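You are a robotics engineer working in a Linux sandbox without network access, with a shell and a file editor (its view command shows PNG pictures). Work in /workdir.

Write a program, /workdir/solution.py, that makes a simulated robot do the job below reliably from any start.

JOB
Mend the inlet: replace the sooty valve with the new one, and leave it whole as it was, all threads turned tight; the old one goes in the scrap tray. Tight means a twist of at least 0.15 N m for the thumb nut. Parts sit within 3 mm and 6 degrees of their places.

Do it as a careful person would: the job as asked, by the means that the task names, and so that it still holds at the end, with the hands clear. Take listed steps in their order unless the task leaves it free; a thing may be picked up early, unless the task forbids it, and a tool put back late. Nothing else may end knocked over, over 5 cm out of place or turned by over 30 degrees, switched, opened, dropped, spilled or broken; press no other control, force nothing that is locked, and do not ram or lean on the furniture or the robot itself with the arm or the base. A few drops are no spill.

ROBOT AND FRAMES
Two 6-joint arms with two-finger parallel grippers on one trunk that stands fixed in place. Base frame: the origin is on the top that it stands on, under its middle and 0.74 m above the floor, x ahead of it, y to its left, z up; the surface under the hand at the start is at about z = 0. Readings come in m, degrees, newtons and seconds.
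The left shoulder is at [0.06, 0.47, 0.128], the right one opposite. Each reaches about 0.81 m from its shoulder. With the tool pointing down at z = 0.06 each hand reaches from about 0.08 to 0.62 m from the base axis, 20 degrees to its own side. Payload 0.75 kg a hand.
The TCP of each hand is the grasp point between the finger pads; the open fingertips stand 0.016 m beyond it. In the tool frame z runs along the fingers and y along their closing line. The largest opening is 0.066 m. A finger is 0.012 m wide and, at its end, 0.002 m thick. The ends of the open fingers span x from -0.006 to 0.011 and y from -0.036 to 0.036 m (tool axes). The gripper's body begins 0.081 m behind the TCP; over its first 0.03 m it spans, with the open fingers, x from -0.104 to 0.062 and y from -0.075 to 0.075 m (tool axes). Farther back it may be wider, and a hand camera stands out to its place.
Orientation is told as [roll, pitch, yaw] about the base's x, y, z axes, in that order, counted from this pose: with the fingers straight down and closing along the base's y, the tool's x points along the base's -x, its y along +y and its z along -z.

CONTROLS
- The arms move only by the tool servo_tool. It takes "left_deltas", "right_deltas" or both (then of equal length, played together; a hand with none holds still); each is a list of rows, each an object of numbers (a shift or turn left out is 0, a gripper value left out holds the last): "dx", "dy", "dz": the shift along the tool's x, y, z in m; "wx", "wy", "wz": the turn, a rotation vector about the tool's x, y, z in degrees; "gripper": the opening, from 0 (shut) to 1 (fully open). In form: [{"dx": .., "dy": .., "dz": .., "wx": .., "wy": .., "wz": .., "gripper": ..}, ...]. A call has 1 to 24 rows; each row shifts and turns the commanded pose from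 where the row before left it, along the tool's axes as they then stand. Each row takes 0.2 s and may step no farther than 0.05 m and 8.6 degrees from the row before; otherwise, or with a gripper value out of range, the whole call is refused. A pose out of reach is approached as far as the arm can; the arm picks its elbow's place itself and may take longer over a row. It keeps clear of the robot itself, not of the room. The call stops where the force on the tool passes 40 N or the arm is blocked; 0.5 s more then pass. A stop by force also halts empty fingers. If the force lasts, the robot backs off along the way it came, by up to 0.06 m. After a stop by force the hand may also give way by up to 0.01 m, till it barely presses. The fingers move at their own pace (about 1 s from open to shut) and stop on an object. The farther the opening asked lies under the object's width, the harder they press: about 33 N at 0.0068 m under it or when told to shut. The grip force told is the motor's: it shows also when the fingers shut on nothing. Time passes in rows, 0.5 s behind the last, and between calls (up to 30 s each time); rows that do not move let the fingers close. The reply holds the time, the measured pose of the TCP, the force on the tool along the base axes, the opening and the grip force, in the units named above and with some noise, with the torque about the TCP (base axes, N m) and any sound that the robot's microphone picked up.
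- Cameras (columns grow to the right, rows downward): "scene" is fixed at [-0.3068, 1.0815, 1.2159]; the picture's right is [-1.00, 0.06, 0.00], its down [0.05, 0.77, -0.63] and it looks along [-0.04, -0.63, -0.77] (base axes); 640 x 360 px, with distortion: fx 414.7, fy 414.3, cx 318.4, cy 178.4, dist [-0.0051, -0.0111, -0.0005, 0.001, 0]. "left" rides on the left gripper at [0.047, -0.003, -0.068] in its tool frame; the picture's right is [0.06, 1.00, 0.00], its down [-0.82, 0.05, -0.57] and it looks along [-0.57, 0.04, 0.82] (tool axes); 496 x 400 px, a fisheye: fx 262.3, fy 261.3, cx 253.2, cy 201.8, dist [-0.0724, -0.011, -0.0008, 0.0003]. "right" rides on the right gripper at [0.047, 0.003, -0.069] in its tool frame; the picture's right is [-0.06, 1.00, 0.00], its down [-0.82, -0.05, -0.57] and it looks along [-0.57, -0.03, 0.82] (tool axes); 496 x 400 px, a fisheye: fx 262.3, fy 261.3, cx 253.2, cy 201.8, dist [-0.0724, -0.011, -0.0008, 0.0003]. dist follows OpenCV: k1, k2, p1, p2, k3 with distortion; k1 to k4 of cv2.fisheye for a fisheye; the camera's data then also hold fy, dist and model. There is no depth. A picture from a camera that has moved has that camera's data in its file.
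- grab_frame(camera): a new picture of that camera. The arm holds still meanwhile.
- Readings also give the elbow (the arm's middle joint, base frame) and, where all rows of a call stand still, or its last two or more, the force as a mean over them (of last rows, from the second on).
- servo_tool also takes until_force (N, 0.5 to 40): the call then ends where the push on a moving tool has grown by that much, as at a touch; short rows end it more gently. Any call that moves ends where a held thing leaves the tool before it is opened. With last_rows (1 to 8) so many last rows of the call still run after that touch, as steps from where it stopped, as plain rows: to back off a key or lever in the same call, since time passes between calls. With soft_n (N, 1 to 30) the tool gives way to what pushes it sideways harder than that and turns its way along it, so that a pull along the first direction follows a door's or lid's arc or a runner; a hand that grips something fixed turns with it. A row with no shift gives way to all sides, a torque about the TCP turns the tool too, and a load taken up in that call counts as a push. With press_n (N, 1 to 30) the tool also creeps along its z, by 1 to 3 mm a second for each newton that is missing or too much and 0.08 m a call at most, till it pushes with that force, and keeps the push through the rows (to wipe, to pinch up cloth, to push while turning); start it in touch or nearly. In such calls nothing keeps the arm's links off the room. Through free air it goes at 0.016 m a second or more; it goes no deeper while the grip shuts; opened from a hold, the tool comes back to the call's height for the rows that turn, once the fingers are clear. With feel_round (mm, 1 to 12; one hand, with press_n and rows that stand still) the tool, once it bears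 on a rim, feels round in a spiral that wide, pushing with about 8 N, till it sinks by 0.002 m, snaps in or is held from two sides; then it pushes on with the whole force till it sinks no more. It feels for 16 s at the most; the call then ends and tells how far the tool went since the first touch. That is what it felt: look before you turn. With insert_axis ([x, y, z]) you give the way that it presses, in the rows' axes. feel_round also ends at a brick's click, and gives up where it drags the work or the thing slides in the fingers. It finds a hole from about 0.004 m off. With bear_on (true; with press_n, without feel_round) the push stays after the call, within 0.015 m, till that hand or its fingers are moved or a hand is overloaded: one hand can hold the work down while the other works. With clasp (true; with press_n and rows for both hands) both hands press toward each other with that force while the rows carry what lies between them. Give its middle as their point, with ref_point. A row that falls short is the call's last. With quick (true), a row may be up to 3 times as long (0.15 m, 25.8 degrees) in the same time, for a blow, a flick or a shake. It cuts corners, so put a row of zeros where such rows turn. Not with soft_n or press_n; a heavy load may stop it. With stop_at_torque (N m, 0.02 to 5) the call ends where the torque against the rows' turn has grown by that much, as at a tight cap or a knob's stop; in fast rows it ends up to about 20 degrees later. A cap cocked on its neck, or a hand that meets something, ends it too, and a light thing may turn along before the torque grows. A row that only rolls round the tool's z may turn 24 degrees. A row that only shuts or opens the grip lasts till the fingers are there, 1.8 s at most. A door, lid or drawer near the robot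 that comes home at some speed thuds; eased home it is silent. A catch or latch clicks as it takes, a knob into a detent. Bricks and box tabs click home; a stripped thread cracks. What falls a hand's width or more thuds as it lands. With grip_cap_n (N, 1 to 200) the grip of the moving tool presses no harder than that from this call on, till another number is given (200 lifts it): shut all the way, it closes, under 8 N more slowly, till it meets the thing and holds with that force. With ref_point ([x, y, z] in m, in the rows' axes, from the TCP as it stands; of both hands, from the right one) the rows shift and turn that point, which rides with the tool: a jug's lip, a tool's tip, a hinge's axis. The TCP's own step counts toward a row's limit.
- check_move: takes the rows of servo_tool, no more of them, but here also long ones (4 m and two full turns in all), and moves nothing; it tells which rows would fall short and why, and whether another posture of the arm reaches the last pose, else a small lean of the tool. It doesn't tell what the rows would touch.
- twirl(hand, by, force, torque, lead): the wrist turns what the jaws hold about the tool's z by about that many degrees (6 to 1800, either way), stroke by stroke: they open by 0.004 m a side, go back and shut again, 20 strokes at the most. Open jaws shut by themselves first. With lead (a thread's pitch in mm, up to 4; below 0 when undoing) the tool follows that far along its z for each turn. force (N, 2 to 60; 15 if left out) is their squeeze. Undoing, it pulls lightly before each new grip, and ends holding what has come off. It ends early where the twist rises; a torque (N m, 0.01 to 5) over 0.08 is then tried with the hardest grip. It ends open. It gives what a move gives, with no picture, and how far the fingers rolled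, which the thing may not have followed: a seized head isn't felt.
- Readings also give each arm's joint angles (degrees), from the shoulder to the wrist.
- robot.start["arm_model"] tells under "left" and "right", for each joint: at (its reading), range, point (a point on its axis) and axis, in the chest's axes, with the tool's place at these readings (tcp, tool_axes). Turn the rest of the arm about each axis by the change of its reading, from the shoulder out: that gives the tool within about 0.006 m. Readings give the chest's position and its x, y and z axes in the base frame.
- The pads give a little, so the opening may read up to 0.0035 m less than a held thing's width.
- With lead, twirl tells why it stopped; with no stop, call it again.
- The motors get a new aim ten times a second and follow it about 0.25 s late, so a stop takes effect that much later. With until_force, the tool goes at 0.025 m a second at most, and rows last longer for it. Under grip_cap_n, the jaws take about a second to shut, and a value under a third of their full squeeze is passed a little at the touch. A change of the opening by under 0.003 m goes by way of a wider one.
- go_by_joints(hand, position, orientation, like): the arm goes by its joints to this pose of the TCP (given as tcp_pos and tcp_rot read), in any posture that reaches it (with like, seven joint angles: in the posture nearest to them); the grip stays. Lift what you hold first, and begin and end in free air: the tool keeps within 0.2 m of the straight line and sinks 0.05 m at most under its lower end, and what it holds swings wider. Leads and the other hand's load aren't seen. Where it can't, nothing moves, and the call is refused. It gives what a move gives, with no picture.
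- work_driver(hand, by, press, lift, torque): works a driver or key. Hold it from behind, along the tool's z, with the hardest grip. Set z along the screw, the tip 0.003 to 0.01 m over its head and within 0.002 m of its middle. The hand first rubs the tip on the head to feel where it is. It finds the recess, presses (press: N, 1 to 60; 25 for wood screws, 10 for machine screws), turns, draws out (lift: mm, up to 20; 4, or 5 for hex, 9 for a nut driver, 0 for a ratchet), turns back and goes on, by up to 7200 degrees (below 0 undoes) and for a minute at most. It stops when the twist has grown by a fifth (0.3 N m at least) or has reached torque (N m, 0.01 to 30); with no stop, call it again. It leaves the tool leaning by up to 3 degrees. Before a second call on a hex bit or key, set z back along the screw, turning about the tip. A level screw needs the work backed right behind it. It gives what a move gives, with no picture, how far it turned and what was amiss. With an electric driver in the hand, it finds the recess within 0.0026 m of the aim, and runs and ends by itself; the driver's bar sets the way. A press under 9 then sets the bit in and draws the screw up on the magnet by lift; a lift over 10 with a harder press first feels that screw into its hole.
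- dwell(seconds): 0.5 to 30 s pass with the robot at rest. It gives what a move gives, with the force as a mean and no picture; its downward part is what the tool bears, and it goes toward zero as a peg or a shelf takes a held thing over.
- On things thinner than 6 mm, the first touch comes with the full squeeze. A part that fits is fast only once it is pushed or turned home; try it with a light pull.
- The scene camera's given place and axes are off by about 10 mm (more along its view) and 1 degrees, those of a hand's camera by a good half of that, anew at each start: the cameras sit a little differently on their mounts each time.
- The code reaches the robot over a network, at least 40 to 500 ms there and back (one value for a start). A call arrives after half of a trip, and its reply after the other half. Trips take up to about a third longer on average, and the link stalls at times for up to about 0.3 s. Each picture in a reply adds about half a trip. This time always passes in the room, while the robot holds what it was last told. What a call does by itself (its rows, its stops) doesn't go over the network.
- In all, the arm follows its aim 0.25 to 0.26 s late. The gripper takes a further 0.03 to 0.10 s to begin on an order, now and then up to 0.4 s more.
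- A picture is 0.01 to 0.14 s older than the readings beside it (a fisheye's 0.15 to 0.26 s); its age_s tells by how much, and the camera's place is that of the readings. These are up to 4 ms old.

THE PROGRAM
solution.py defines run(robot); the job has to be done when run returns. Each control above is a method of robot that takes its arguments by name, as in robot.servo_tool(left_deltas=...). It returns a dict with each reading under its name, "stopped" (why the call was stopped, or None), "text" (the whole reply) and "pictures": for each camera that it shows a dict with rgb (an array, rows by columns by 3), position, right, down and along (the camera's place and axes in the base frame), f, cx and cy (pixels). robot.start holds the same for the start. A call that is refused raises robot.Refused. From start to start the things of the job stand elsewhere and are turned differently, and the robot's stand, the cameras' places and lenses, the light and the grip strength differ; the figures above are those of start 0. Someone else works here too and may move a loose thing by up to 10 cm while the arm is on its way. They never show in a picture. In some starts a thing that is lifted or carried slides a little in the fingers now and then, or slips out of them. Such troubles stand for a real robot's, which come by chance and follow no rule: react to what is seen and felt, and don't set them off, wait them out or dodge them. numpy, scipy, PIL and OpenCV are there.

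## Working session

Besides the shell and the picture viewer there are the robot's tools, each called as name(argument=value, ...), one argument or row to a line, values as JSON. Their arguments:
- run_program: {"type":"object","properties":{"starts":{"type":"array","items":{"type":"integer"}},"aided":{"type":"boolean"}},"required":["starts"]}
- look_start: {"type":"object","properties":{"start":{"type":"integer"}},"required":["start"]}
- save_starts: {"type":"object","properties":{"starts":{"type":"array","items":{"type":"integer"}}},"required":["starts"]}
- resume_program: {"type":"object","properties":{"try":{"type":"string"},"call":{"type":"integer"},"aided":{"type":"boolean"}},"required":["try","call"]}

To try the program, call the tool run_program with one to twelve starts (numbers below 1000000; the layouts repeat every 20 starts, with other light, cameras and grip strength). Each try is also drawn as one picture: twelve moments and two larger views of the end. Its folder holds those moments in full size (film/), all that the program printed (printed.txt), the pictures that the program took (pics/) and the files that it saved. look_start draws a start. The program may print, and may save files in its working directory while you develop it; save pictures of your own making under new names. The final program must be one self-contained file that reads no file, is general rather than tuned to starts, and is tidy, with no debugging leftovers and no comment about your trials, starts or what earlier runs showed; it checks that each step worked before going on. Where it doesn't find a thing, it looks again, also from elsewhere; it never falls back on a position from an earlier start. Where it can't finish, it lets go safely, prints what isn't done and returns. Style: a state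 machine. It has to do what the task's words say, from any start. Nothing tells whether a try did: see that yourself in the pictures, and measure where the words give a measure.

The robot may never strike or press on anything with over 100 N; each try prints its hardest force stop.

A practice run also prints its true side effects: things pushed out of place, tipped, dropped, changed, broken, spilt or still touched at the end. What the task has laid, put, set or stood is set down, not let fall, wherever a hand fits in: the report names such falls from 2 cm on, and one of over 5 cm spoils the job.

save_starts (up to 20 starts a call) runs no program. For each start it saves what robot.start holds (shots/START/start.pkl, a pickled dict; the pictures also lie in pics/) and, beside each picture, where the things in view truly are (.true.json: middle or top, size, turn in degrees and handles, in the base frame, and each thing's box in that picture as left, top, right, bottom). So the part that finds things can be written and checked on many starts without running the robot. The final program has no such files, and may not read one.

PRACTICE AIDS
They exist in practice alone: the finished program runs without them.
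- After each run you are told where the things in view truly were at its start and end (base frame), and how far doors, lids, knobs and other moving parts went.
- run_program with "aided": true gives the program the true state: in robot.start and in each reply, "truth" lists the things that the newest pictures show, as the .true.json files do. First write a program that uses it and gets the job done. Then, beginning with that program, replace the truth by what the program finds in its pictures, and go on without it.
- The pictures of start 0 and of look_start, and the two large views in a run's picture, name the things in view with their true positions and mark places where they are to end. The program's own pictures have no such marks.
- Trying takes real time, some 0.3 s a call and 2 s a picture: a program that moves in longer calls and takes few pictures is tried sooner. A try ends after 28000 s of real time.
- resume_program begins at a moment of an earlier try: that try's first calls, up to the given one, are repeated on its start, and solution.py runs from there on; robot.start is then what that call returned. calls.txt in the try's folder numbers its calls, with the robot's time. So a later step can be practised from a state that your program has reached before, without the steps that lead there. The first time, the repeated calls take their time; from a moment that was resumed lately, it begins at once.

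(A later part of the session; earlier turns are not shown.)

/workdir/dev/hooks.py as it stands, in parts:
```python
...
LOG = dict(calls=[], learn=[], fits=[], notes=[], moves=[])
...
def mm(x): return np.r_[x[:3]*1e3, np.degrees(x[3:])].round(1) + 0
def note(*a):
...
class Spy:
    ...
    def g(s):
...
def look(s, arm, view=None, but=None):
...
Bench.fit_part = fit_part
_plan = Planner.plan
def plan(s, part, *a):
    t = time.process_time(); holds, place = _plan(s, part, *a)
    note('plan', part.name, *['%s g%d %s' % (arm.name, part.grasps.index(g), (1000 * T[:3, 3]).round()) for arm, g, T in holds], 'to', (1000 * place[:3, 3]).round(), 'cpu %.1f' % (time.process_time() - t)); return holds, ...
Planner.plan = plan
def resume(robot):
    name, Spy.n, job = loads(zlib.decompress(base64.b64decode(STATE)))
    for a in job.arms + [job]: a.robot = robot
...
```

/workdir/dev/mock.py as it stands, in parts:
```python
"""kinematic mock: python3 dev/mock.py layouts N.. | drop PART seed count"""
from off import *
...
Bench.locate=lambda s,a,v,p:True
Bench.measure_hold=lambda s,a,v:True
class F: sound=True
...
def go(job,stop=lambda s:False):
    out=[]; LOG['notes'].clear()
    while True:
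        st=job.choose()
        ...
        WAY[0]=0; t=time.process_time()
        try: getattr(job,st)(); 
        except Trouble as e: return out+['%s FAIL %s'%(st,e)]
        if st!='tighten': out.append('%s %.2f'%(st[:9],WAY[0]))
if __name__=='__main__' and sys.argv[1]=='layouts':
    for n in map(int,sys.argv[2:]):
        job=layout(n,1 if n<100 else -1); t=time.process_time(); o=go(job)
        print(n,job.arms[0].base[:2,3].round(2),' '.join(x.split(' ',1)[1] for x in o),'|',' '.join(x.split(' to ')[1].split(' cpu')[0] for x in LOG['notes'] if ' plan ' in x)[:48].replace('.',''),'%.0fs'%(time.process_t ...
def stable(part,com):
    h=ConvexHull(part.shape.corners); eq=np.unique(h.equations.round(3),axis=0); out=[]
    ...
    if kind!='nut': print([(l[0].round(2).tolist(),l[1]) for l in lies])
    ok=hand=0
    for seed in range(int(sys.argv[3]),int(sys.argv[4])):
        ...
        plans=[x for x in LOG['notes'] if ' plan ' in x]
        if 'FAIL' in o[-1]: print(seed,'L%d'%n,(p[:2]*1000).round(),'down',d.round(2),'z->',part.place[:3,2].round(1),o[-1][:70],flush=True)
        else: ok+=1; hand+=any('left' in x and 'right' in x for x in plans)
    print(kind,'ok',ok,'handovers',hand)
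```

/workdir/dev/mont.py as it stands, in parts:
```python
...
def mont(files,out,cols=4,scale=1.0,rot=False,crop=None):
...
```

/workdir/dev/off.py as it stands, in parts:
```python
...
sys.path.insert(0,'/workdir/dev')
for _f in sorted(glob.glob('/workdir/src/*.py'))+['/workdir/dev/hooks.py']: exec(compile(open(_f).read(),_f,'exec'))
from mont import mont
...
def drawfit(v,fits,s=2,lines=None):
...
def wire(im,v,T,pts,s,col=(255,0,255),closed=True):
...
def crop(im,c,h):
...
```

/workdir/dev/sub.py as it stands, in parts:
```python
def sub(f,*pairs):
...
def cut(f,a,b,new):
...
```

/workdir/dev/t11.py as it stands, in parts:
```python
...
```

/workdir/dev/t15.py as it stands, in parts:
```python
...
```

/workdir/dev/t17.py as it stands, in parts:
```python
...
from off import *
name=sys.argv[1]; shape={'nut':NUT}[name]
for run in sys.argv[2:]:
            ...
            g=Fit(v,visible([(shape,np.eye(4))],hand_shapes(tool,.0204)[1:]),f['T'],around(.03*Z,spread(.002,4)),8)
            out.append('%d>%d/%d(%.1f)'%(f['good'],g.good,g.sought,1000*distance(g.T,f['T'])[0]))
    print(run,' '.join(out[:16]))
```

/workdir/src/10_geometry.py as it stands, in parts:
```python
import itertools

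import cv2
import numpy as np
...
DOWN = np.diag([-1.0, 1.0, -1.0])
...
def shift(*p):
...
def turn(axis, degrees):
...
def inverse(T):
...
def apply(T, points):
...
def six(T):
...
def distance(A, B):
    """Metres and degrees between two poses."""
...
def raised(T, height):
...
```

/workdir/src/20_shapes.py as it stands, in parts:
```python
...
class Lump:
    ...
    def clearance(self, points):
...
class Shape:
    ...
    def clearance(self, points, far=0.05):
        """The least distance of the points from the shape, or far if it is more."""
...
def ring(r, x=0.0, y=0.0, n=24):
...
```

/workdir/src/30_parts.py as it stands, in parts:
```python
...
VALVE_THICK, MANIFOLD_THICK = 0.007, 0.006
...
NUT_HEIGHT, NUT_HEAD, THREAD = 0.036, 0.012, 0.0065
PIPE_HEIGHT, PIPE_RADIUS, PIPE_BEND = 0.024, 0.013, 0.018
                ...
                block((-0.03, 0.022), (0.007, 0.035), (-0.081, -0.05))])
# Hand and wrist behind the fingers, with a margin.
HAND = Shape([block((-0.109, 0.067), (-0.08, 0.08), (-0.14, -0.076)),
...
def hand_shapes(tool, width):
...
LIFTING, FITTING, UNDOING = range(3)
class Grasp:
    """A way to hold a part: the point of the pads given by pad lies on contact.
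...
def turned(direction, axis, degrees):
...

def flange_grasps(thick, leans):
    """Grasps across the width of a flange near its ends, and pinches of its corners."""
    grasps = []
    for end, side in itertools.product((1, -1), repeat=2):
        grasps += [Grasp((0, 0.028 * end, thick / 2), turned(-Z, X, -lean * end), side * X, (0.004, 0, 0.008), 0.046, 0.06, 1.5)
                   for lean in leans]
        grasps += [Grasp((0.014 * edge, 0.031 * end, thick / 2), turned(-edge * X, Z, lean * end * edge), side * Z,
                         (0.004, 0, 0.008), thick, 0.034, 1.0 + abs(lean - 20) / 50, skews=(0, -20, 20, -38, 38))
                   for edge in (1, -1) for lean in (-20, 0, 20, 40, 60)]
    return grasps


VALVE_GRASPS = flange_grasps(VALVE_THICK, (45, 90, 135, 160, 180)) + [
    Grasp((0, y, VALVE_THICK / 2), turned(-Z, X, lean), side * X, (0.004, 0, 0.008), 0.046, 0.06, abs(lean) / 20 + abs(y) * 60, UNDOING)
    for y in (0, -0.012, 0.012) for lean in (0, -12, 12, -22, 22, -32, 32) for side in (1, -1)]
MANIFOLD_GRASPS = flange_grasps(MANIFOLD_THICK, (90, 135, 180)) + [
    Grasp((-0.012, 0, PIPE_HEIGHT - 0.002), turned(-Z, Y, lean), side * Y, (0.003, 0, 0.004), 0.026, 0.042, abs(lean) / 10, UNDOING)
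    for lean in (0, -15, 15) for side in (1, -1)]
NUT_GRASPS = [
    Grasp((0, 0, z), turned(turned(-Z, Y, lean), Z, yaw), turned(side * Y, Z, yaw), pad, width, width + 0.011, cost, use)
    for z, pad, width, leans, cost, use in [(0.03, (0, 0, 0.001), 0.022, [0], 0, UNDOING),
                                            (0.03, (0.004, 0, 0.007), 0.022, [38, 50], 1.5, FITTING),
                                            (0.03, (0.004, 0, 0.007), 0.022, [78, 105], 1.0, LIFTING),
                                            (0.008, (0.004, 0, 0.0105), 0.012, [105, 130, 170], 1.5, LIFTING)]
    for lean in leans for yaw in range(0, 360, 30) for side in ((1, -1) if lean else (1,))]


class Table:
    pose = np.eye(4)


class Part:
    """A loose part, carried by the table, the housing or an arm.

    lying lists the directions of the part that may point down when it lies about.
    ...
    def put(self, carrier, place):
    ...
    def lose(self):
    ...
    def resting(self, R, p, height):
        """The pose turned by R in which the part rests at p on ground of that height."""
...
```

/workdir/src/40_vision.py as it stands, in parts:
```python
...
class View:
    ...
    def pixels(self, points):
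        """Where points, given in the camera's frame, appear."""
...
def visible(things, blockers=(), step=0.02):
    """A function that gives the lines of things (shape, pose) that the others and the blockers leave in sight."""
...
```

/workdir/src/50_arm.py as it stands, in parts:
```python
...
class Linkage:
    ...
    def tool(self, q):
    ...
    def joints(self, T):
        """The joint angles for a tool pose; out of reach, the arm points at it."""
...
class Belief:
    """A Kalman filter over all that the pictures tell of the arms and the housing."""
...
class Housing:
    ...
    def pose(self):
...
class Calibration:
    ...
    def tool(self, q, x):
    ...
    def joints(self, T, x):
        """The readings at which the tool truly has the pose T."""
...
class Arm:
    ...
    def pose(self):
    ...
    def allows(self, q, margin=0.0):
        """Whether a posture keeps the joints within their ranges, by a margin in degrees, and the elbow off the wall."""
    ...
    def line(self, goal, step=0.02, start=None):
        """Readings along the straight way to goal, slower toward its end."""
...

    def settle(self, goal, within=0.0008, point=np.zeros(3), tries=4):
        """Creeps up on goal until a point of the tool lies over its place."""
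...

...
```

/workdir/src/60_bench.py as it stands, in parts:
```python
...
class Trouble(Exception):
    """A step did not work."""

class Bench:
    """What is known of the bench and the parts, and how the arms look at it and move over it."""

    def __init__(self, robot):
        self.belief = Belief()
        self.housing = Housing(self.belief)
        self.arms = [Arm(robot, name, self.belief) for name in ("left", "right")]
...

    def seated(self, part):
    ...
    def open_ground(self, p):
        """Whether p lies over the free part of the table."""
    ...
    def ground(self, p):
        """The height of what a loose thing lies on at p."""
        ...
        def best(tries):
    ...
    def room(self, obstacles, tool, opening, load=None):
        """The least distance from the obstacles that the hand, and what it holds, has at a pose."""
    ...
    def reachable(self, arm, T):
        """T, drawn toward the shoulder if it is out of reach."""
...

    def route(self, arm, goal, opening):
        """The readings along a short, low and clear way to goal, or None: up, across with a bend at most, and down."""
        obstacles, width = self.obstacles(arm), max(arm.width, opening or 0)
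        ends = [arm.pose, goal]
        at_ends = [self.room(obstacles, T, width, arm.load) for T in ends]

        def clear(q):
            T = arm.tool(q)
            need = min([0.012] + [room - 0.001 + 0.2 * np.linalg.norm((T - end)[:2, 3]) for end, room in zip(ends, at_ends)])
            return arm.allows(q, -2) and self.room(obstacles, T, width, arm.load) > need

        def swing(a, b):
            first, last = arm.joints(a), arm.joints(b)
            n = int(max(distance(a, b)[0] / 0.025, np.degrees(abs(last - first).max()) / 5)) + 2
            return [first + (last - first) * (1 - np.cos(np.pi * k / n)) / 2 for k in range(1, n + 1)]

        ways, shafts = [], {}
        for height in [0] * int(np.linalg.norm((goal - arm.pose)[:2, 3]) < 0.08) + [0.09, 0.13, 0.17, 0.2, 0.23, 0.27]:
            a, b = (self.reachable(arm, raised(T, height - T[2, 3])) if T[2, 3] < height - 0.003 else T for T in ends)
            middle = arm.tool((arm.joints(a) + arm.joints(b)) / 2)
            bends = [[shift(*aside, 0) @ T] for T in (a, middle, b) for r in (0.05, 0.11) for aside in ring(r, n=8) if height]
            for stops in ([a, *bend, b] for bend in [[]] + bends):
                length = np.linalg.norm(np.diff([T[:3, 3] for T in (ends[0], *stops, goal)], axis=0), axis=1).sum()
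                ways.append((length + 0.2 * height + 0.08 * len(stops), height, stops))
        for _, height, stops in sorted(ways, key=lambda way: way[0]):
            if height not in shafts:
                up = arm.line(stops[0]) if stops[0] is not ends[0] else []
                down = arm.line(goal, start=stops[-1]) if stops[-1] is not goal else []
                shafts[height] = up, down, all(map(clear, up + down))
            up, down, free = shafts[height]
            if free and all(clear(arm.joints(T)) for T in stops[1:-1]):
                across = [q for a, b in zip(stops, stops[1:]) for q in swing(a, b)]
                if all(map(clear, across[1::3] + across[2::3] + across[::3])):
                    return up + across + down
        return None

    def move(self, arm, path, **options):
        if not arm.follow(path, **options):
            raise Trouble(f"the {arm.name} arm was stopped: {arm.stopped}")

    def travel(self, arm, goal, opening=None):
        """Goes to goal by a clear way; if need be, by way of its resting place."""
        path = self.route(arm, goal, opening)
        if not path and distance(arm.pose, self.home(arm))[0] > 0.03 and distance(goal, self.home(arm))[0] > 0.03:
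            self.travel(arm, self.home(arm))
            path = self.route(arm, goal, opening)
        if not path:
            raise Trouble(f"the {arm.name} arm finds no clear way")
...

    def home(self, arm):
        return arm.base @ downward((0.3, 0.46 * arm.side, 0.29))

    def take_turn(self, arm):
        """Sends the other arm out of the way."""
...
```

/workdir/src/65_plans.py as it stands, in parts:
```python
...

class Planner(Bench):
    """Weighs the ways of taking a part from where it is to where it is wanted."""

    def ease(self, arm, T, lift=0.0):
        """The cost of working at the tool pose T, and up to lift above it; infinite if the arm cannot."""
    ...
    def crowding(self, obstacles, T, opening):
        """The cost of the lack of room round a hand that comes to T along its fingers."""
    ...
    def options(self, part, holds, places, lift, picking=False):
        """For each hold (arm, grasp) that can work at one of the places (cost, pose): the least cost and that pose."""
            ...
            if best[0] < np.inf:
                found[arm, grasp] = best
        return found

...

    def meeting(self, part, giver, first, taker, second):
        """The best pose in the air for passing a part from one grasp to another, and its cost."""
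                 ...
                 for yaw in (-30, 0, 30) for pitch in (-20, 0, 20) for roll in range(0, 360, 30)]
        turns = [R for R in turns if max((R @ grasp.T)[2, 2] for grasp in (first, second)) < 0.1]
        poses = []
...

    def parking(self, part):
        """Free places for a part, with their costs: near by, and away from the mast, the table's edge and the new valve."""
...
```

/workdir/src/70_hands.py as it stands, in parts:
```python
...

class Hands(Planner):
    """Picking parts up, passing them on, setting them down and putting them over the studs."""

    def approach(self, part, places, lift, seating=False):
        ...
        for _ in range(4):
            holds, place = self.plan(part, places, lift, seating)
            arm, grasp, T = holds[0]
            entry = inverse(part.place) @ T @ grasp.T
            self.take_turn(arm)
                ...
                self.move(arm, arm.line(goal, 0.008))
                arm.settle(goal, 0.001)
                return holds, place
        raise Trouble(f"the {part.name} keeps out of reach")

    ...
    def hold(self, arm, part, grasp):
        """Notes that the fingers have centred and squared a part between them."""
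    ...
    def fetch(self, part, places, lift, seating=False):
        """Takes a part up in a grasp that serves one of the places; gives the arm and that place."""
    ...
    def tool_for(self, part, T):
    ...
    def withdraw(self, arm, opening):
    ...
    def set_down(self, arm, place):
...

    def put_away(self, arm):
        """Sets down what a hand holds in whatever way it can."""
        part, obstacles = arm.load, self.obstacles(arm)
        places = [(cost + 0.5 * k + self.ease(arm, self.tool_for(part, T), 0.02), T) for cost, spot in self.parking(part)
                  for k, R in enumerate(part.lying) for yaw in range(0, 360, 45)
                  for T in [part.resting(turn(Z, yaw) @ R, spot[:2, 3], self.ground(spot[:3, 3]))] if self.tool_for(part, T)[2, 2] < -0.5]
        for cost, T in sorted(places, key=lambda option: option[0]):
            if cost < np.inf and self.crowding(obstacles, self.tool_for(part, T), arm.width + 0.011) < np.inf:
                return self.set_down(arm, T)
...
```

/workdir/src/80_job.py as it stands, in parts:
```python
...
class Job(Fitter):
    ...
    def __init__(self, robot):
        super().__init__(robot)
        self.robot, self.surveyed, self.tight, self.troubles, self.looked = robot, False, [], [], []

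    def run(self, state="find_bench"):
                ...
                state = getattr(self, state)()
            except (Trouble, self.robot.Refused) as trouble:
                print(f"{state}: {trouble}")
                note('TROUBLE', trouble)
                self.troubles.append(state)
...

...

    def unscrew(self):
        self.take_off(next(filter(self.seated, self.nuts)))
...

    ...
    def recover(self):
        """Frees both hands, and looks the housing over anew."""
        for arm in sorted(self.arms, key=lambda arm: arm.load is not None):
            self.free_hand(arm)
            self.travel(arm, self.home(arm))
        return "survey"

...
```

```bash
cd /workdir && cat >> dev/t17.py <<'E'
E
python3 - <<'E'
s=open('/workdir/dev/t17.py').read()
s=s.replace("name=sys.argv[1];","ims=[]; name=sys.argv[1];").replace("            out.append(","            if distance(g.T,f['T'])[0]>.0013: ims.append(crop(drawfit(v,[g],3,visible([(shape,np.eye(4))])),3*v.pixels(apply(g.T,.022*Z)),170)); wire(ims[-1],v,g.T,[(0,0,0)],3)\n            out.append(")+"mont(ims[:12],'tmp/m.png',4)\n"
open('/workdir/dev/t17.py','w').write(s)
E
python3 dev/t17.py nut 015 013_start3 013_start5 >/dev/null
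```

```text
(no output)
```

View /workdir/tmp/m.png

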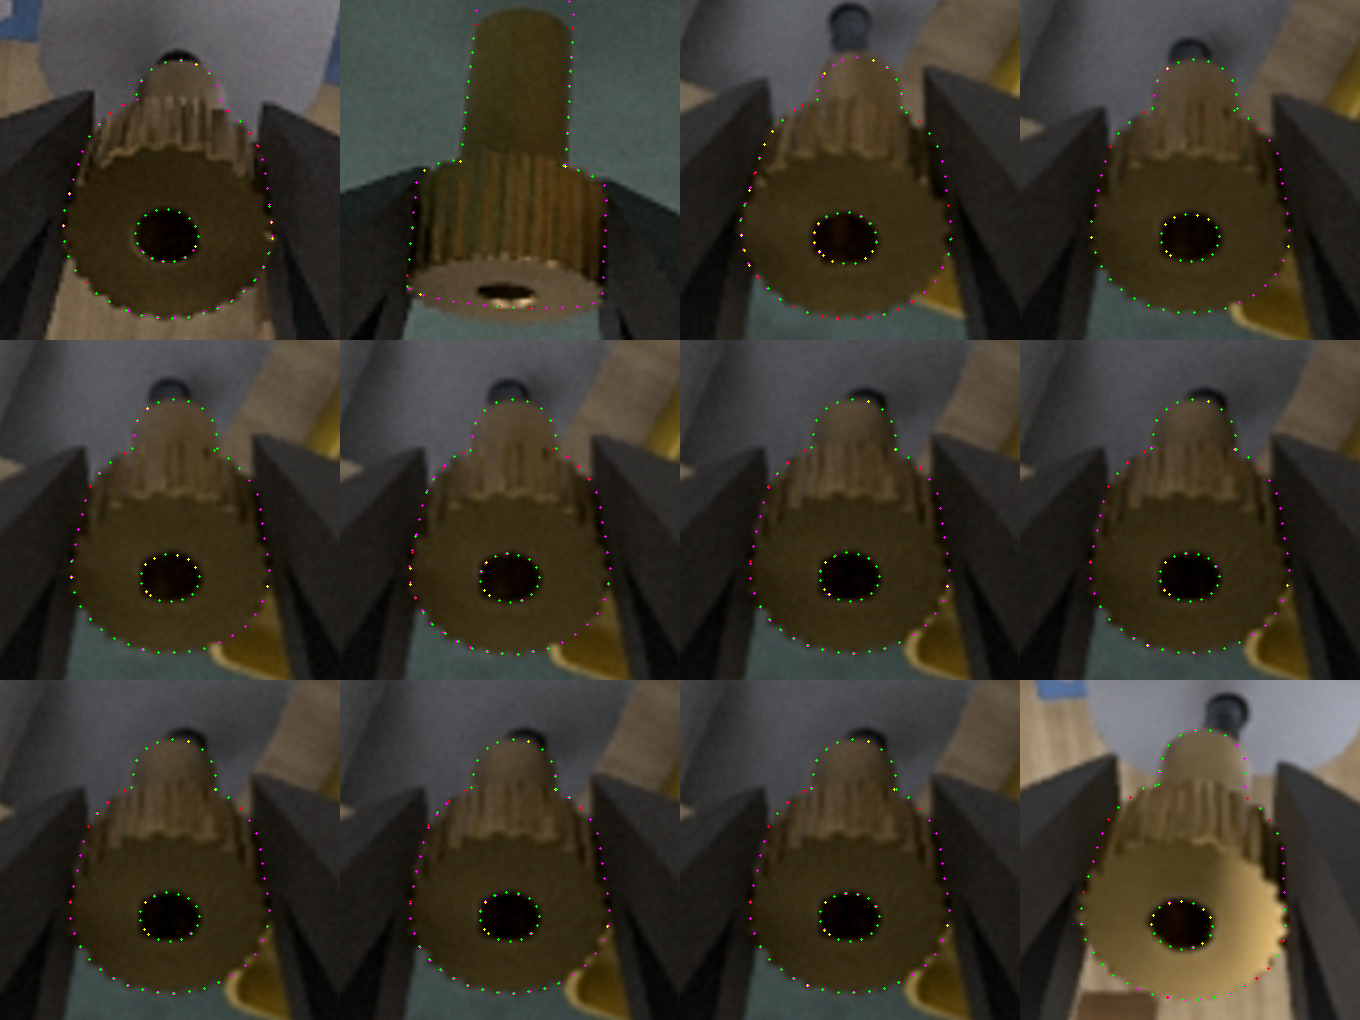

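```bash
cd /workdir && python3 - <<'E'
import sys; sys.path.insert(0,'dev')
from sub import *
cut('src/30_parts.py','def flange_grasps','class Table:','''def flange_grasps(thick, leans):
    """Grasps across the width of a flange near its ends, and pinches of its corners."""
    grasps = []
    for end, side in itertools.product((1, -1), repeat=2):
        grasps += [Grasp((0, 0.028 * end, thick / 2), turned(-Z, X, -lean * end), side * X, (0.004, 0, 0.008), 0.046, 0.06, 1.5)
                   for lean in leans]
        grasps += [Grasp((0.014 * edge, 0.031 * end, thick / 2), turned(-edge * X, Z, lean * end * edge), side * Z,
                         (0.004, 0, 0.008), thick, 0.034, 1.0 + abs(lean - 20) / 50, skews=(0, -20, 20, -38, 38))
                   for edge in (1, -1) for lean in (-20, 0, 20, 40, 60)]
    return grasps


VALVE_GRASPS = flange_grasps(VALVE_THICK, (45, 90, 135, 160)) + [
    Grasp((0, y, VALVE_THICK / 2), turned(-Z, X, lean), side * X, (0.004, 0, 0.008), 0.046, 0.06, abs(lean) / 20 + abs(y) * 60, UNDOING)
    for y in (0, -0.012, 0.012) for lean in (0, -12, 12, -22, 22, -32, 32) for side in (1, -1)] + [
    Grasp((0, 0, -0.011), turned(Z, Y, lean), side * Y, (0.004, 0, 0.009), 0.032, 0.046, 2.5)
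    for lean in (0, -30, 30, -55, 55) for side in (1, -1)]
MANIFOLD_GRASPS = flange_grasps(MANIFOLD_THICK, (45, 90, 135, 180)) + [
    Grasp((-0.012, 0, PIPE_HEIGHT - 0.002), turned(-Z, Y, lean), side * Y, (0.003, 0, 0.004), 0.026, 0.042, abs(lean) / 10, use)
    for leans, use in [((0, -15, 15), UNDOING), ((-30, 30), FITTING)] for lean in leans for side in (1, -1)] + [
    Grasp((-0.041, 0, PIPE_HEIGHT), turned(turned(X, Y, lean), X, roll), turned(side * Y, X, roll), (0.004, 0, 0.007), 0.029, 0.043, 2.5)
    for lean in (0, 35, 70) for roll in range(0, 360, 45) for side in (1, -1)]
NUT_GRASPS = [
    Grasp((0, 0, z), turned(turned(-Z, Y, lean), Z, yaw), turned(side * Y, Z, yaw), pad, width, width + 0.011, cost, use)
    for z, pad, width, leans, cost, use in [(0.03, (0, 0, 0.001), 0.022, [0], 0, UNDOING),
                                            (0.03, (0.004, 0, 0.008), 0.022, [38, 50], 1.5, FITTING),
                                            (0.03, (0.004, 0, 0.008), 0.022, [78, 105], 1.0, LIFTING),
                                            (0.008, (0.004, 0, 0.012), 0.012, [78, 105, 130, 170], 1.5, LIFTING)]
    for lean in leans for yaw in range(0, 360, 30) for side in ((1, -1) if lean else (1,))] + [
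    Grasp((0, 0, NUT_HEIGHT / 2), turned(X, Z, yaw), side * Z, (0.004, 0, 0.0135), NUT_HEIGHT, 0.046, 3)
    for yaw in range(0, 360, 15) for side in (1, -1)]


''')
cut('src/65_plans.py','    def plan(','    def meeting(','''    def sources(self, part):
        """The holds in which a part can be taken up as it lies."""
        holds = [(arm, grasp) for arm in self.arms for grasp in part.grasps if grasp.use == UNDOING or not self.seated(part)]
        return self.options(part, holds, [(0, part.place)], 0.03 if self.seated(part) and part not in self.nuts else 0.012, True)

    def plan(self, part, places, lift, seating=False):
        """The best way to take a part to one of the places, or None: the holds (arm, grasp, pose of the part) and that place.

        A part that lies so that no fitting grasp can take it is passed from one hand to the other in the air.
        """
        sources, places = self.sources(part), [(cost, T @ twin) for cost, T in places for twin in part.twins]
        targets = self.options(part, [hold for hold in sources if hold[1].use >= FITTING or not seating], places, lift)
        if targets:
            key = min(targets, key=lambda key: sources[key][0] + targets[key][0])
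            return [(*key, sources[key][1])], targets[key][1]
        takers = [arm for arm in self.arms if any(giver is not arm for giver, _ in sources)]
        targets = self.options(part, [(arm, grasp) for arm in takers for grasp in part.grasps if grasp.use == UNDOING], places, lift)
        pairs = sorted(((sources[a][0] + targets[b][0], a, b) for a in sources for b in targets if a[0] is not b[0]), key=least)
        ways = []
        for cost, (giver, first), (taker, second) in pairs:
            giving = [(shape, inverse(T)) for shape, T in hand_shapes(first.T, first.opening)]
            cost += self.crowding(giving, second.T, second.opening)
            if cost < np.inf:
                more, T = self.meeting(part, giver, first, taker, second)
                ways.append((cost + more, [(giver, first, sources[giver, first][1]), (taker, second, T)], targets[taker, second][1]))
                if len(ways) >= 6 and min(way[0] for way in ways) < np.inf or len(ways) >= 20:
                    break
        return min((way for way in ways if way[0] < np.inf), key=least, default=[None])[1:] or None

    def stepping_stone(self, part, *errand):
        """A free place to which one hand can take a part; if it can be, one from which the errand can be planned."""
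        was, sources, found = part.place, self.sources(part), []
        places = [(cost / 2 + 2 * bool(k) + 3 * self.chance.random(), T) for cost, spot in self.parking(part)
                  for k, T in self.attitudes(part, spot) if distance(T, was)[0] > 0.04]
        for _, T in sorted(places, key=least) if sources else ():
            if self.options(part, sources, [(0, T)], 0.02):
                part.put(Table, T)
                way = self.plan(part, *errand)
                part.put(Table, was)
                found.insert(0 if way else len(found), T)
                if way or len(found) == 10:
                    break
        return found[0] if found else None

    def attitudes(self, part, spot):
        """The poses in which a part may be laid down on a spot, numbered by the side that it lies on."""
        return [(k, part.resting(turn(Z, yaw) @ R, spot[:2, 3], self.ground(spot[:3, 3])))
                for k, R in enumerate(part.lying) for yaw in range(0, 360, 45)]

''')
sub('src/65_plans.py','''class Planner(Bench):
    """Weighs the ways of taking a part from where it is to where it is wanted."""
''','''def least(option):
    return option[0]


class Planner(Bench):
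    """Weighs the ways of taking a part from where it is to where it is wanted.

    Holds that have led to trouble count as dearer from then on.
    """

    def __init__(self, robot):
        super().__init__(robot)
        self.chance, self.setbacks, self.attempt = np.random.default_rng(0), Counter(), []
''','key=lambda option: option[0]','key=least',
'''                found[arm, grasp] = best
''','''                found[arm, grasp] = best[0] + grasp.cost / 2 + self.setbacks[arm, grasp] + self.setbacks[arm, part], best[1]
''','for grasp in (first, second)) < 0.1]','for grasp in (first, second)) < 0.2]')
sub('src/10_geometry.py','import itertools\n','import itertools\nfrom collections import Counter\n')
sub('src/70_hands.py','''            holds, place = self.plan(part, places, lift, seating)
            arm, grasp, T = holds[0]
''','''            way = self.plan(part, places, lift, seating)
            if not way:
                raise Awkward(part, places, lift, seating)
            (arm, grasp, T), *_ = way[0]
            self.attempt = [key for hand, hold, _ in way[0] for key in ((hand, hold), (hand, part))]
''','''                arm.settle(goal, 0.001)
                return holds, place''','''                arm.settle(goal, 0.001)
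                return way''','''class Hands(Planner):''','''class Awkward(Exception):
    """A part lies so that no hand can take it where it is wanted."""


class Hands(Planner):''')
cut('src/70_hands.py','        places = [(cost + 0.5 * k + self.ease','            if cost < np.inf and self.crowding(obstacles','''        places = [(cost + 0.5 * k + self.ease(arm, self.tool_for(part, T), 0.02), T) for cost, spot in self.parking(part)
                  for k, T in self.attitudes(part, spot) if self.tool_for(part, T)[2, 2] < -0.5]
        for cost, T in sorted(places, key=least):
''')
sub('src/80_job.py','''            except (Trouble, self.robot.Refused) as trouble:
                print(f"{state}: {trouble}")
''','''            except Awkward as awkward:
                self.errands.append(awkward.args)
                state = "rearrange" if len(self.errands) < 12 else "give_up"
            except (Trouble, self.robot.Refused) as trouble:
                print(f"{state}: {trouble}")
''','''        self.robot, self.surveyed, self.tight, self.troubles, self.looked = robot, False, [], [], []
''','''        self.robot, self.surveyed = robot, False
        self.tight, self.troubles, self.errands, self.looked = [], [], [], []
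''','''    def unscrew(self):''','''    def rearrange(self):
        """Lays a part that cannot be taken where it is wanted in a better place first."""
        part = self.errands[-1][0]
        place = None if self.seated(part) else self.stepping_stone(*self.errands[-1])
        if place is None:
            raise Trouble(f"no hand can take the {part.name} as it lies")
        self.set_down(*self.fetch(part, [(0, place)], 0.02))
        return "choose"

    def unscrew(self):''','''        """Frees both hands, and looks the housing over anew."""
''','''        """Frees both hands, and looks the housing over anew."""
        self.setbacks.update(self.attempt)
        self.attempt = []
''')
cut('dev/hooks.py','def plan(s, part','Planner.plan = plan','''def plan(s, part, *a):
    t = time.process_time(); way = _plan(s, part, *a)
    if not way: note('plan', part.name, 'none at', mm(six(part.place)), 'cpu %.1f' % (time.process_time() - t)); return way
    holds, place = way
    note('plan', part.name, *['%s g%d %s' % (arm.name, part.grasps.index(g), (1000 * T[:3, 3]).round()) for arm, g, T in holds], 'to', (1000 * place[:3, 3]).round(), 'cpu %.1f' % (time.process_time() - t)); return way
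''')
sub('dev/mock.py','''        try: getattr(job,st)(); 
''','''        try:
            try: getattr(job,st)()
            except Awkward as e:
                job.errands.append(e.args); st='REARR'
                if len(job.errands)>4: raise Trouble('too many rearrangements')
                job.rearrange()
        except Awkward: return out+['%s FAIL awkward'%st]
''',"ok=hand=0","ok=hand=rear=0","hand+=any(","rear+=len(job.errands); hand+=any(","'handovers',hand)","'handovers',hand,'rearrangements',rear)",
"if ' plan ' in x)[:48]","if ' plan ' in x and ' to ' in x)[:48]")
sub('dev/mock.py','Bench.measure_hold=','Bench.measure_play=lambda s,a,p:None\nBench.measure_hold=')
E
(timeout 560 python3 dev/mock.py drop nut 0 40 > tmp/a.txt 2>&1 & timeout 560 python3 dev/mock.py drop new 0 20 > tmp/b.txt 2>&1; wait); cat tmp/a.txt tmp/b.txt
```

```text
3 L16 [-18. -66.] down [ 0.98  0.   -0.19] z-> [-0.7 -0.6  0.2] REARR FAIL no hand can take the thumb nut as it lies
5 L13 [-37.   4.] down [ 1.  0. -0.] z-> [0.1 1.  0. ] REARR FAIL no hand can take the thumb nut as it lies
7 L18 [-8. 69.] down [ 1.  0. -0.] z-> [-0.6 -0.8  0. ] REARR FAIL no hand can take the thumb nut as it lies
10 L15 [ 97. -50.] down [ 0.98  0.   -0.19] z-> [ 0.5 -0.8  0.2] REARR FAIL no hand can take the thumb nut as it lies
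16 L10 [ 137. -102.] down [ 0.98  0.   -0.19] z-> [-0.2 -1.   0.2] REARR FAIL no hand can take the thumb nut as it lies
20 L17 [ -59. -129.] down [ 0.98  0.   -0.19] z-> [1.  0.2 0.2] REARR FAIL no hand can take the thumb nut as it lies
22 L15 [-2. 62.] down [ 0.98  0.   -0.19] z-> [-1.   0.1  0.2] REARR FAIL no hand can take the thumb nut as it lies
23 L0 [116.  52.] down [ 0.98  0.   -0.19] z-> [-1.  -0.1  0.2] REARR FAIL no hand can take the thumb nut as it lies
27 L0 [-79. 121.] down [1. 0. 0.] z-> [-0.4 -0.5  0.8] start_nut FAIL the right arm finds no clear way
29 L18 [-111.   -6.] down [ 0.98  0.   -0.19] z-> [0.7 0.7 0.2] REARR FAIL no hand can take the thumb nut as it lies
nut ok 30 handovers 18 rearrangements 7
[([-0.0, -0.0, 1.0], 55), ([0.78, 0.0, -0.63], 54), ([-0.78, 0.0, -0.63], 41)]
4 L14 [109.  25.] down [-0. -0.  1.] z-> [-0.  0. -1.] REARR FAIL no hand can take the new valve as it lies
17 L14 [-95.  32.] down [-0.78  0.   -0.63] z-> [-0.  -0.5  0.9] fit_valve FAIL the left arm finds no clear way
new ok 18 handovers 18 rearrangements 0
```

```bash
cd /workdir && awk '/== fit_valve/{f=1} /== fit_manifold/{f=0} f' runs/013_start1/notes.txt | grep -E "look|plan" | cut -c1-140 | head -8; python3 dev/show.py 013_start1 190-200 -n -s 1.3 -c 2
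```

```text
181 plan new valve left g42 [-5. 166. 31.] right g61 [-23. -118. 179.] to [-0. 0. 104.] cpu 6.1
184 look l 38/38 corr [-0.2 -0.3 0.1 0. 0. -0.1] slid [-0.1 0. 0.1] at [46 147 85]
192 look l 28/28 corr [-0.1 0.1 -0.2 0. 0. 0.] slid [0. 0. 0.] at [32 161 71]
196 look r 48/50 corr [0.3 0.4 1.9 0.6 -0.2 0.1] slid [0. 0. 0.1] at [22 -148 190]
198 look r 52/52 corr [0. 0. -0.2 0.1 -0.1 0.1] slid [0. 0. 0.] at [7 -133 189]
206 look r 41/41 corr [-0.1 -0.1 0.2 0. -0.1 0.] slid [0. 0. 0.] at [-12 -118 181]
209 look r 26/26 corr [0. -0.2 -2.6 -0.3 0.1 0.] slid [0. 0. 0.] at [-7 37 157]
211 look r 63/64 corr [0.3 0.5 0.6 0.2 0. -0.1] slid [0. 0. 0.] at [1 5 150]
```

View /workdir/tmp/m.png

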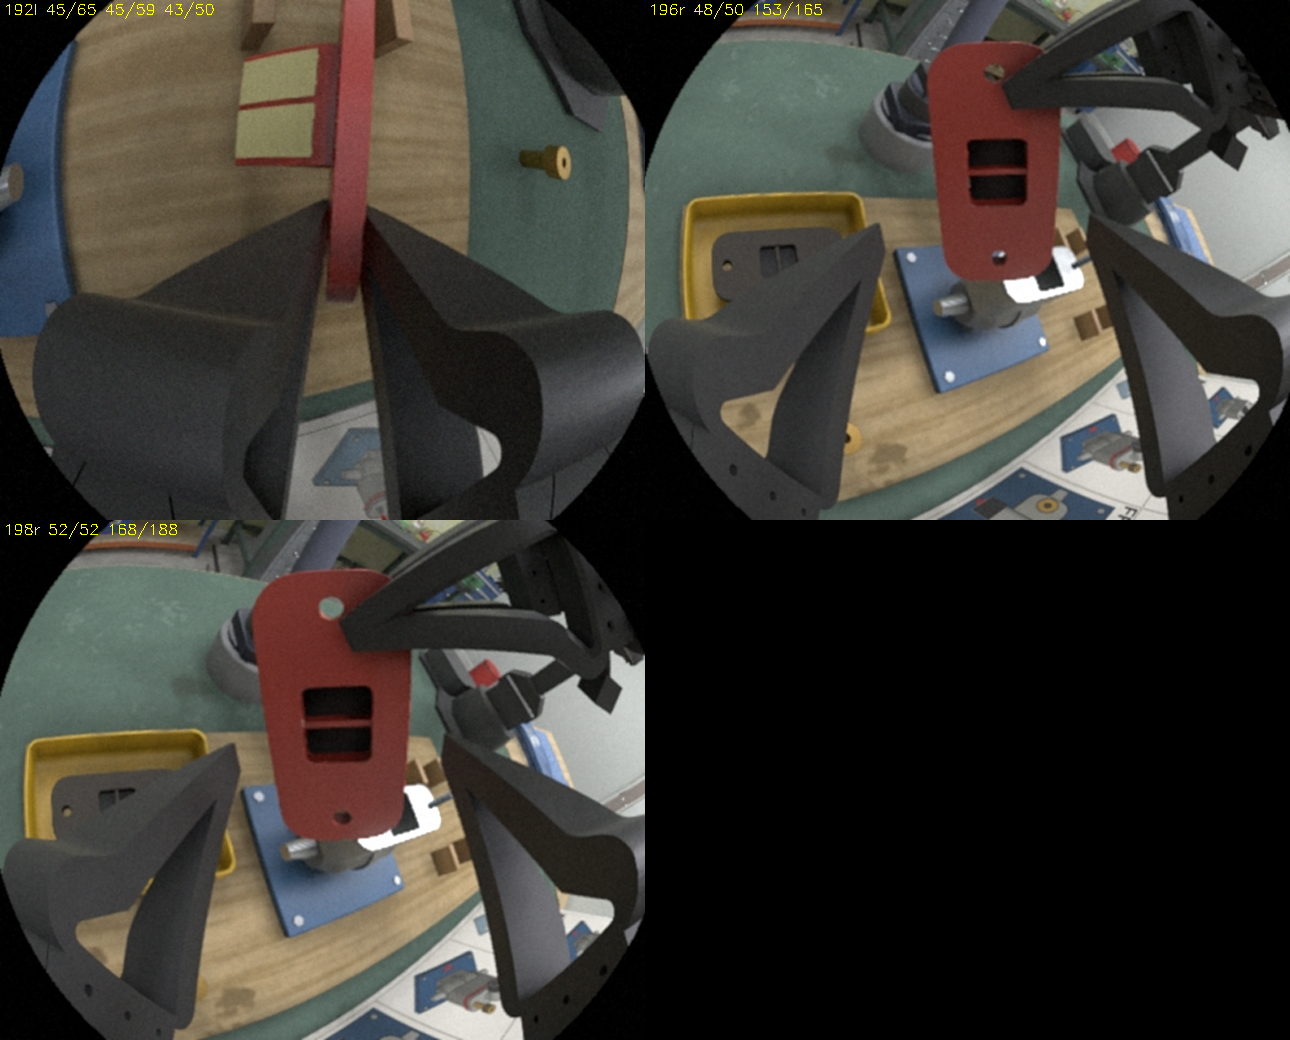

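```bash
cd /workdir && sed -i 's/^COM=.*/COM=dict(nut=(0,0,.0225),manifold=(-.008,0,.011),new=(0,0,0),old=(0,0,0))/' dev/mock.py && (python3 dev/t15.py new 17 4 | cut -c1-220 > tmp/b.txt & timeout 560 python3 dev/mock.py drop manifold 0 25 > tmp/a.txt 2>&1; wait); cat tmp/b.txt tmp/a.txt
```

```text
  options 216 -> 25 [('l', 4), ('l', 5), ('l', 6), ('l', 18), ('l', 19), ('l', 20), ('l', 32), ('l', 33)]
  options 0 -> 0 
  options 84 -> 84 
  no way left  [-112.  -22.  159.   89.   71.  -20.] -> [ -2. -21. 100.   0. 102.  -2.] [-10. 490. 290.] rooms [np.float64(15.5), 20.0] True
17 fit_valve FAIL the left arm finds no clear way [np.float64(2.6), np.float64(3.3), np.float64(2.1), np.float64(2.8), np.float64(3.5), np.float64(2.0)]
  options 216 -> 0 []
  options 0 -> 0 
  options 0 -> 0 
  options 216 -> 0 []
4 REARR FAIL no hand can take the new valve as it lies []
[([-0.0, -0.0, -1.0], 79), ([0.75, 0.0, 0.66], 71)]
manifold ok 25 handovers 13 rearrangements 2
```

```bash
cd /workdir && python3 - <<'E'
import sys; sys.path.insert(0,'dev')
from sub import *
cut('src/60_bench.py','    def route(self','    def move(self','''    def route(self, arm, goal, opening):
        """The readings along a clear way to goal, or None; a short and low one if there is any."""
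        obstacles, width = self.obstacles(arm), max(arm.width, opening or 0)
        ends = [(T[:2, 3], self.room(obstacles, T, width, arm.load)) for T in (arm.pose, goal)]

        def clear(q):
            T = arm.tool(q)
            need = min([0.012] + [room - 0.001 + 0.2 * np.linalg.norm(T[:2, 3] - end) for end, room in ends])
            return arm.allows(q, -2) and T[2, 2] < 0.3 and self.room(obstacles, T, width, arm.load) > need

        return self.hop(arm, goal, clear) or self.detour(arm, goal, clear)

    def hop(self, arm, goal, clear):
        """The shortest way that goes up, across with a bend at most, and down."""
        ends, ways, shafts = [arm.pose, goal], [], {}
        for height in [0] * int(np.linalg.norm((goal - arm.pose)[:2, 3]) < 0.08) + [0.09, 0.13, 0.17, 0.2, 0.23, 0.27]:
            a, b = (self.reachable(arm, raised(T, height - T[2, 3])) if T[2, 3] < height - 0.003 else T for T in ends)
            middle = arm.tool((arm.joints(a) + arm.joints(b)) / 2)
            bends = [[shift(*aside, 0) @ T] for T in (a, middle, b) for r in (0.05, 0.11) for aside in ring(r, n=8) if height]
            for stops in ([a, *bend, b] for bend in [[]] + bends):
                length = np.linalg.norm(np.diff([T[:3, 3] for T in (ends[0], *stops, goal)], axis=0), axis=1).sum()
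                ways.append((length + 0.2 * height + 0.08 * len(stops), height, stops))
        for _, height, stops in sorted(ways, key=least):
            if height not in shafts:
                up = arm.line(stops[0]) if stops[0] is not ends[0] else []
                down = arm.line(goal, start=stops[-1]) if stops[-1] is not goal else []
                shafts[height] = up, down, all(map(clear, up + down))
            up, down, free = shafts[height]
            if free and all(clear(arm.joints(T)) for T in stops[1:-1]):
                across = [q for a, b in zip(stops, stops[1:]) for q in arm.swing(arm.joints(a), arm.joints(b))]
                if all(map(clear, across[1::3] + across[2::3] + across[::3])):
                    return up + across + down
        return None

    def detour(self, arm, goal, clear):
        """A winding way, found by growing trees of postures from both ends till they meet."""
        ends = [arm.q, arm.joints(goal)]
        trees = [[[q]] for q in ends]
        for k in range(400 * bool(clear(ends[1]))):
            aim = ends[k % 2] + self.chance.normal(size=6) * self.chance.uniform(0.1, 0.7)
            for tree in trees[::(-1) ** k]:
                near = min(tree, key=lambda way: abs(way[-1] - aim).sum())
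                run = arm.swing(near[-1], aim)
                free = list(itertools.takewhile(clear, run))
                aim = aim if len(free) == len(run) else ([near[-1]] + free)[len(free) * 2 // 3]
                tree.append(near + [aim])
            if trees[0][-1][-1] is trees[1][-1][-1]:
                stops, path = trees[0][-1] + trees[1][-1][::-1], []
                while len(stops) > 1:
                    far = next((i for i in range(len(stops) - 1, 1, -1) if all(map(clear, arm.swing(stops[0], stops[i])))), 1)
                    path, stops = path + arm.swing(stops[0], stops[far]), stops[far:]
                return path
        return None

''')
cut('src/60_bench.py','    def travel(self','    def home(','''    def travel(self, arm, goal, opening=None):
        path = self.route(arm, goal, opening)
        if not path:
            raise Trouble(f"the {arm.name} arm finds no clear way")
        self.move(arm, path, opening=opening)

''')
sub('src/60_bench.py','''        self.belief = Belief()
''','''        self.belief, self.chance = Belief(), np.random.default_rng(0)
''','''class Bench:''','''def least(option):
    return option[0]


class Bench:''')
sub('src/65_plans.py','''def least(option):
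    return option[0]


''','','self.chance, self.setbacks, self.attempt = np.random.default_rng(0), Counter(), []','self.setbacks, self.attempt = Counter(), []',
'''    def meeting(''','''    def stroke(self, part):
        """A way to push a part toward open ground with shut fingertips: the arm, its first pose and the push; or None."""
        points, obstacles = apply(part.place, part.skin), {arm: self.obstacles(arm, [part], hands=False) for arm in self.arms}
        things, strokes = obstacles[self.arms[0]], []
        leans = [(lean / 25, turn(Z, toward) @ turn(Y, lean) @ turn(Z, roll) @ pose(DOWN) @ shift(-FINGER_TIP))
                 for lean in (0, 20, 40, 55) for toward in range(0, 360, 45 if lean else 360) for roll in range(0, 360, 45)]
        for way in np.c_[ring(1, n=16), np.zeros(16)]:
            length = next((s - 0.01 for s in np.arange(0.01, 0.075, 0.01)
                           if min(shape.clearance(apply(back, points + s * way + 0.003 * Z)) for shape, back in things) < 0), 0.07)
            end, tip = part.middle + length * way, part.middle + (((points - part.middle) @ way).min() - 0.009) * way
            tip[2] = max(points[:, 2].min(), self.ground(tip)) + 0.0045
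            openness = sum(min(shape.clearance(apply(back, [(*end[:2], z)]), far) for shape, back in things[1:])
                           for z, far in ((0.025, 0.04), (0.1, 0.12)))
            if length > 0.015 and self.open_ground(end):
                cost = 2 * self.chance.random() - 60 * openness
                strokes += [(cost + more, shift(tip) @ T, (length + 0.009) * way) for more, T in leans]
        for (_, T, push), arm in itertools.product(sorted(strokes, key=least), self.arms):
            if (self.ease(arm, T, 0.02) + self.ease(arm, shift(push) @ T) < 4
                    and self.crowding(obstacles[arm] + [(part.shape, inverse(part.place))], T, 0) < np.inf
                    and all(self.crowding(obstacles[arm], shift(push * s) @ T, 0) < np.inf for s in (1, 0.7, 0.35))):
                return arm, T, push
        return None

    def meeting(''')
sub('src/30_parts.py','# Hand and wrist behind','FINGER_TIP = np.array([0.0048, 0, 0.015])\n# Hand and wrist behind')
sub('src/50_arm.py','''    def settle(self''','''    def swing(self, first, last):
        """Readings along the way that the joints go evenly, slower toward both ends."""
        n = int(max(distance(self.linkage.tool(first), self.linkage.tool(last))[0] / 0.025, np.degrees(abs(last - first).max()) / 5)) + 2
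        return [first + (last - first) * (1 - np.cos(np.pi * k / n)) / 2 for k in range(1, n + 1)]

    def settle(self''')
sub('src/70_hands.py','''    def put_away(self''','''    def sweep(self, part):
        """Pushes a part that no hand can take a little way over the ground."""
        stroke = self.stroke(part)
        if not stroke:
            raise Trouble(f"no hand can get at the {part.name} as it lies")
        arm, T, push = stroke
        note('sweep', arm.name, mm(six(T)), push)
        self.take_turn(arm)
        self.travel(arm, self.reachable(arm, T @ shift(0, 0, -0.03)), 0)
        self.look(arm)
        self.move(arm, arm.line(T, 0.008))
        self.move(arm, arm.line(shift(push) @ T, 0.005), touching=True)
        part.put(Table, shift(0.8 * push) @ part.place)
        part.lose()
        self.withdraw(arm, 0)

    def put_away(self''')
sub('src/80_job.py','''        part = self.errands[-1][0]
        place = None if self.seated(part) else self.stepping_stone(*self.errands[-1])
        if place is None:
            raise Trouble(f"no hand can take the {part.name} as it lies")
        self.set_down(*self.fetch(part, [(0, place)], 0.02))
''','''        part = self.errands[-1][0]
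        if self.seated(part):
            raise Trouble(f"no hand reaches the {part.name}")
        place = self.stepping_stone(*self.errands[-1])
        if place is None:
            self.sweep(part)
        else:
            self.set_down(*self.fetch(part, [(0, place)], 0.02))
''')
sub('dev/mock.py','''                job.rearrange()
''','''                job.rearrange()
                for p in job.parts:
                    if p.lost: p.put(Table,raised(p.place,-min(c[2]-job.ground(c) for c in apply(p.place,p.shape.corners))))
''','len(job.errands)>4','len(job.errands)>6')
sub('dev/hooks.py','_plan = Planner.plan','''_detour = Bench.detour
def detour(s, arm, goal, clear):
    t = time.process_time(); p = _detour(s, arm, goal, clear)
    note('detour', arm.name, p and len(p), 'top', p and round(max(arm.tool(q)[2, 3] for q in p), 2), np.degrees(arm.q).round(), np.degrees(arm.joints(goal)).round(), 'cpu %.1f' % (time.process_time() - t)); return p
Bench.detour = detour
_plan = Planner.plan''')
sub('dev/mock.py',"        if 'FAIL' in o[-1]:","        for x in LOG['notes']:\n            if ' detour ' in x: print('   ',seed,x[:130])\n        if 'FAIL' in o[-1]:")
E
(timeout 570 python3 dev/mock.py drop nut 0 25 > tmp/a.txt 2>&1 & timeout 570 python3 dev/mock.py drop new 0 20 > tmp/b.txt 2>&1; wait); cat tmp/a.txt tmp/b.txt
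```

```text
    0 0 detour right 31 top 0.29 [2. -21. 100. 0. 102. 2.] [80. 26. 76. 5. 35. -65.] cpu 3.0
3 L16 [-18. -66.] down [ 0.98  0.   -0.19] z-> [-0.7 -0.6  0.2] REARR FAIL no hand can get at the thumb nut as it lies
5 L13 [-37.   4.] down [ 0.98  0.   -0.19] z-> [0.1 1.  0.2] REARR FAIL no hand can get at the thumb nut as it lies
7 L18 [-166.  -39.] down [ 0.98  0.   -0.19] z-> [0.1 1.  0.2] REARR FAIL no hand can get at the thumb nut as it lies
10 L15 [ 97. -50.] down [ 0.98  0.   -0.19] z-> [ 0.5 -0.8  0.2] REARR FAIL no hand can get at the thumb nut as it lies
16 L10 [ 137. -102.] down [ 0.98  0.   -0.19] z-> [-0.2 -1.   0.2] REARR FAIL no hand can get at the thumb nut as it lies
20 L17 [ -59. -129.] down [ 0.98  0.   -0.19] z-> [1.  0.2 0.2] REARR FAIL no hand can get at the thumb nut as it lies
22 L15 [-2. 62.] down [ 0.98  0.   -0.19] z-> [-1.   0.1  0.2] REARR FAIL no hand can get at the thumb nut as it lies
23 L0 [116.  52.] down [ 0.98  0.   -0.19] z-> [-1.  -0.1  0.2] REARR FAIL too many rearrangements
nut ok 17 handovers 8 rearrangements 4
[([-0.0, -0.0, 1.0], 55), ([0.78, 0.0, -0.63], 54), ([-0.78, 0.0, -0.63], 41)]
4 L14 [109.  25.] down [-0. -0.  1.] z-> [-0.  0. -1.] REARR FAIL no hand can get at the new valve as it lies
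    17 0 detour left 59 top 0.72 [-112. -22. 159. 89. 71. -20.] [-2. -21. 100. 0. 102. -2.] cpu 3.4
new ok 19 handovers 19 rearrangements 0
```

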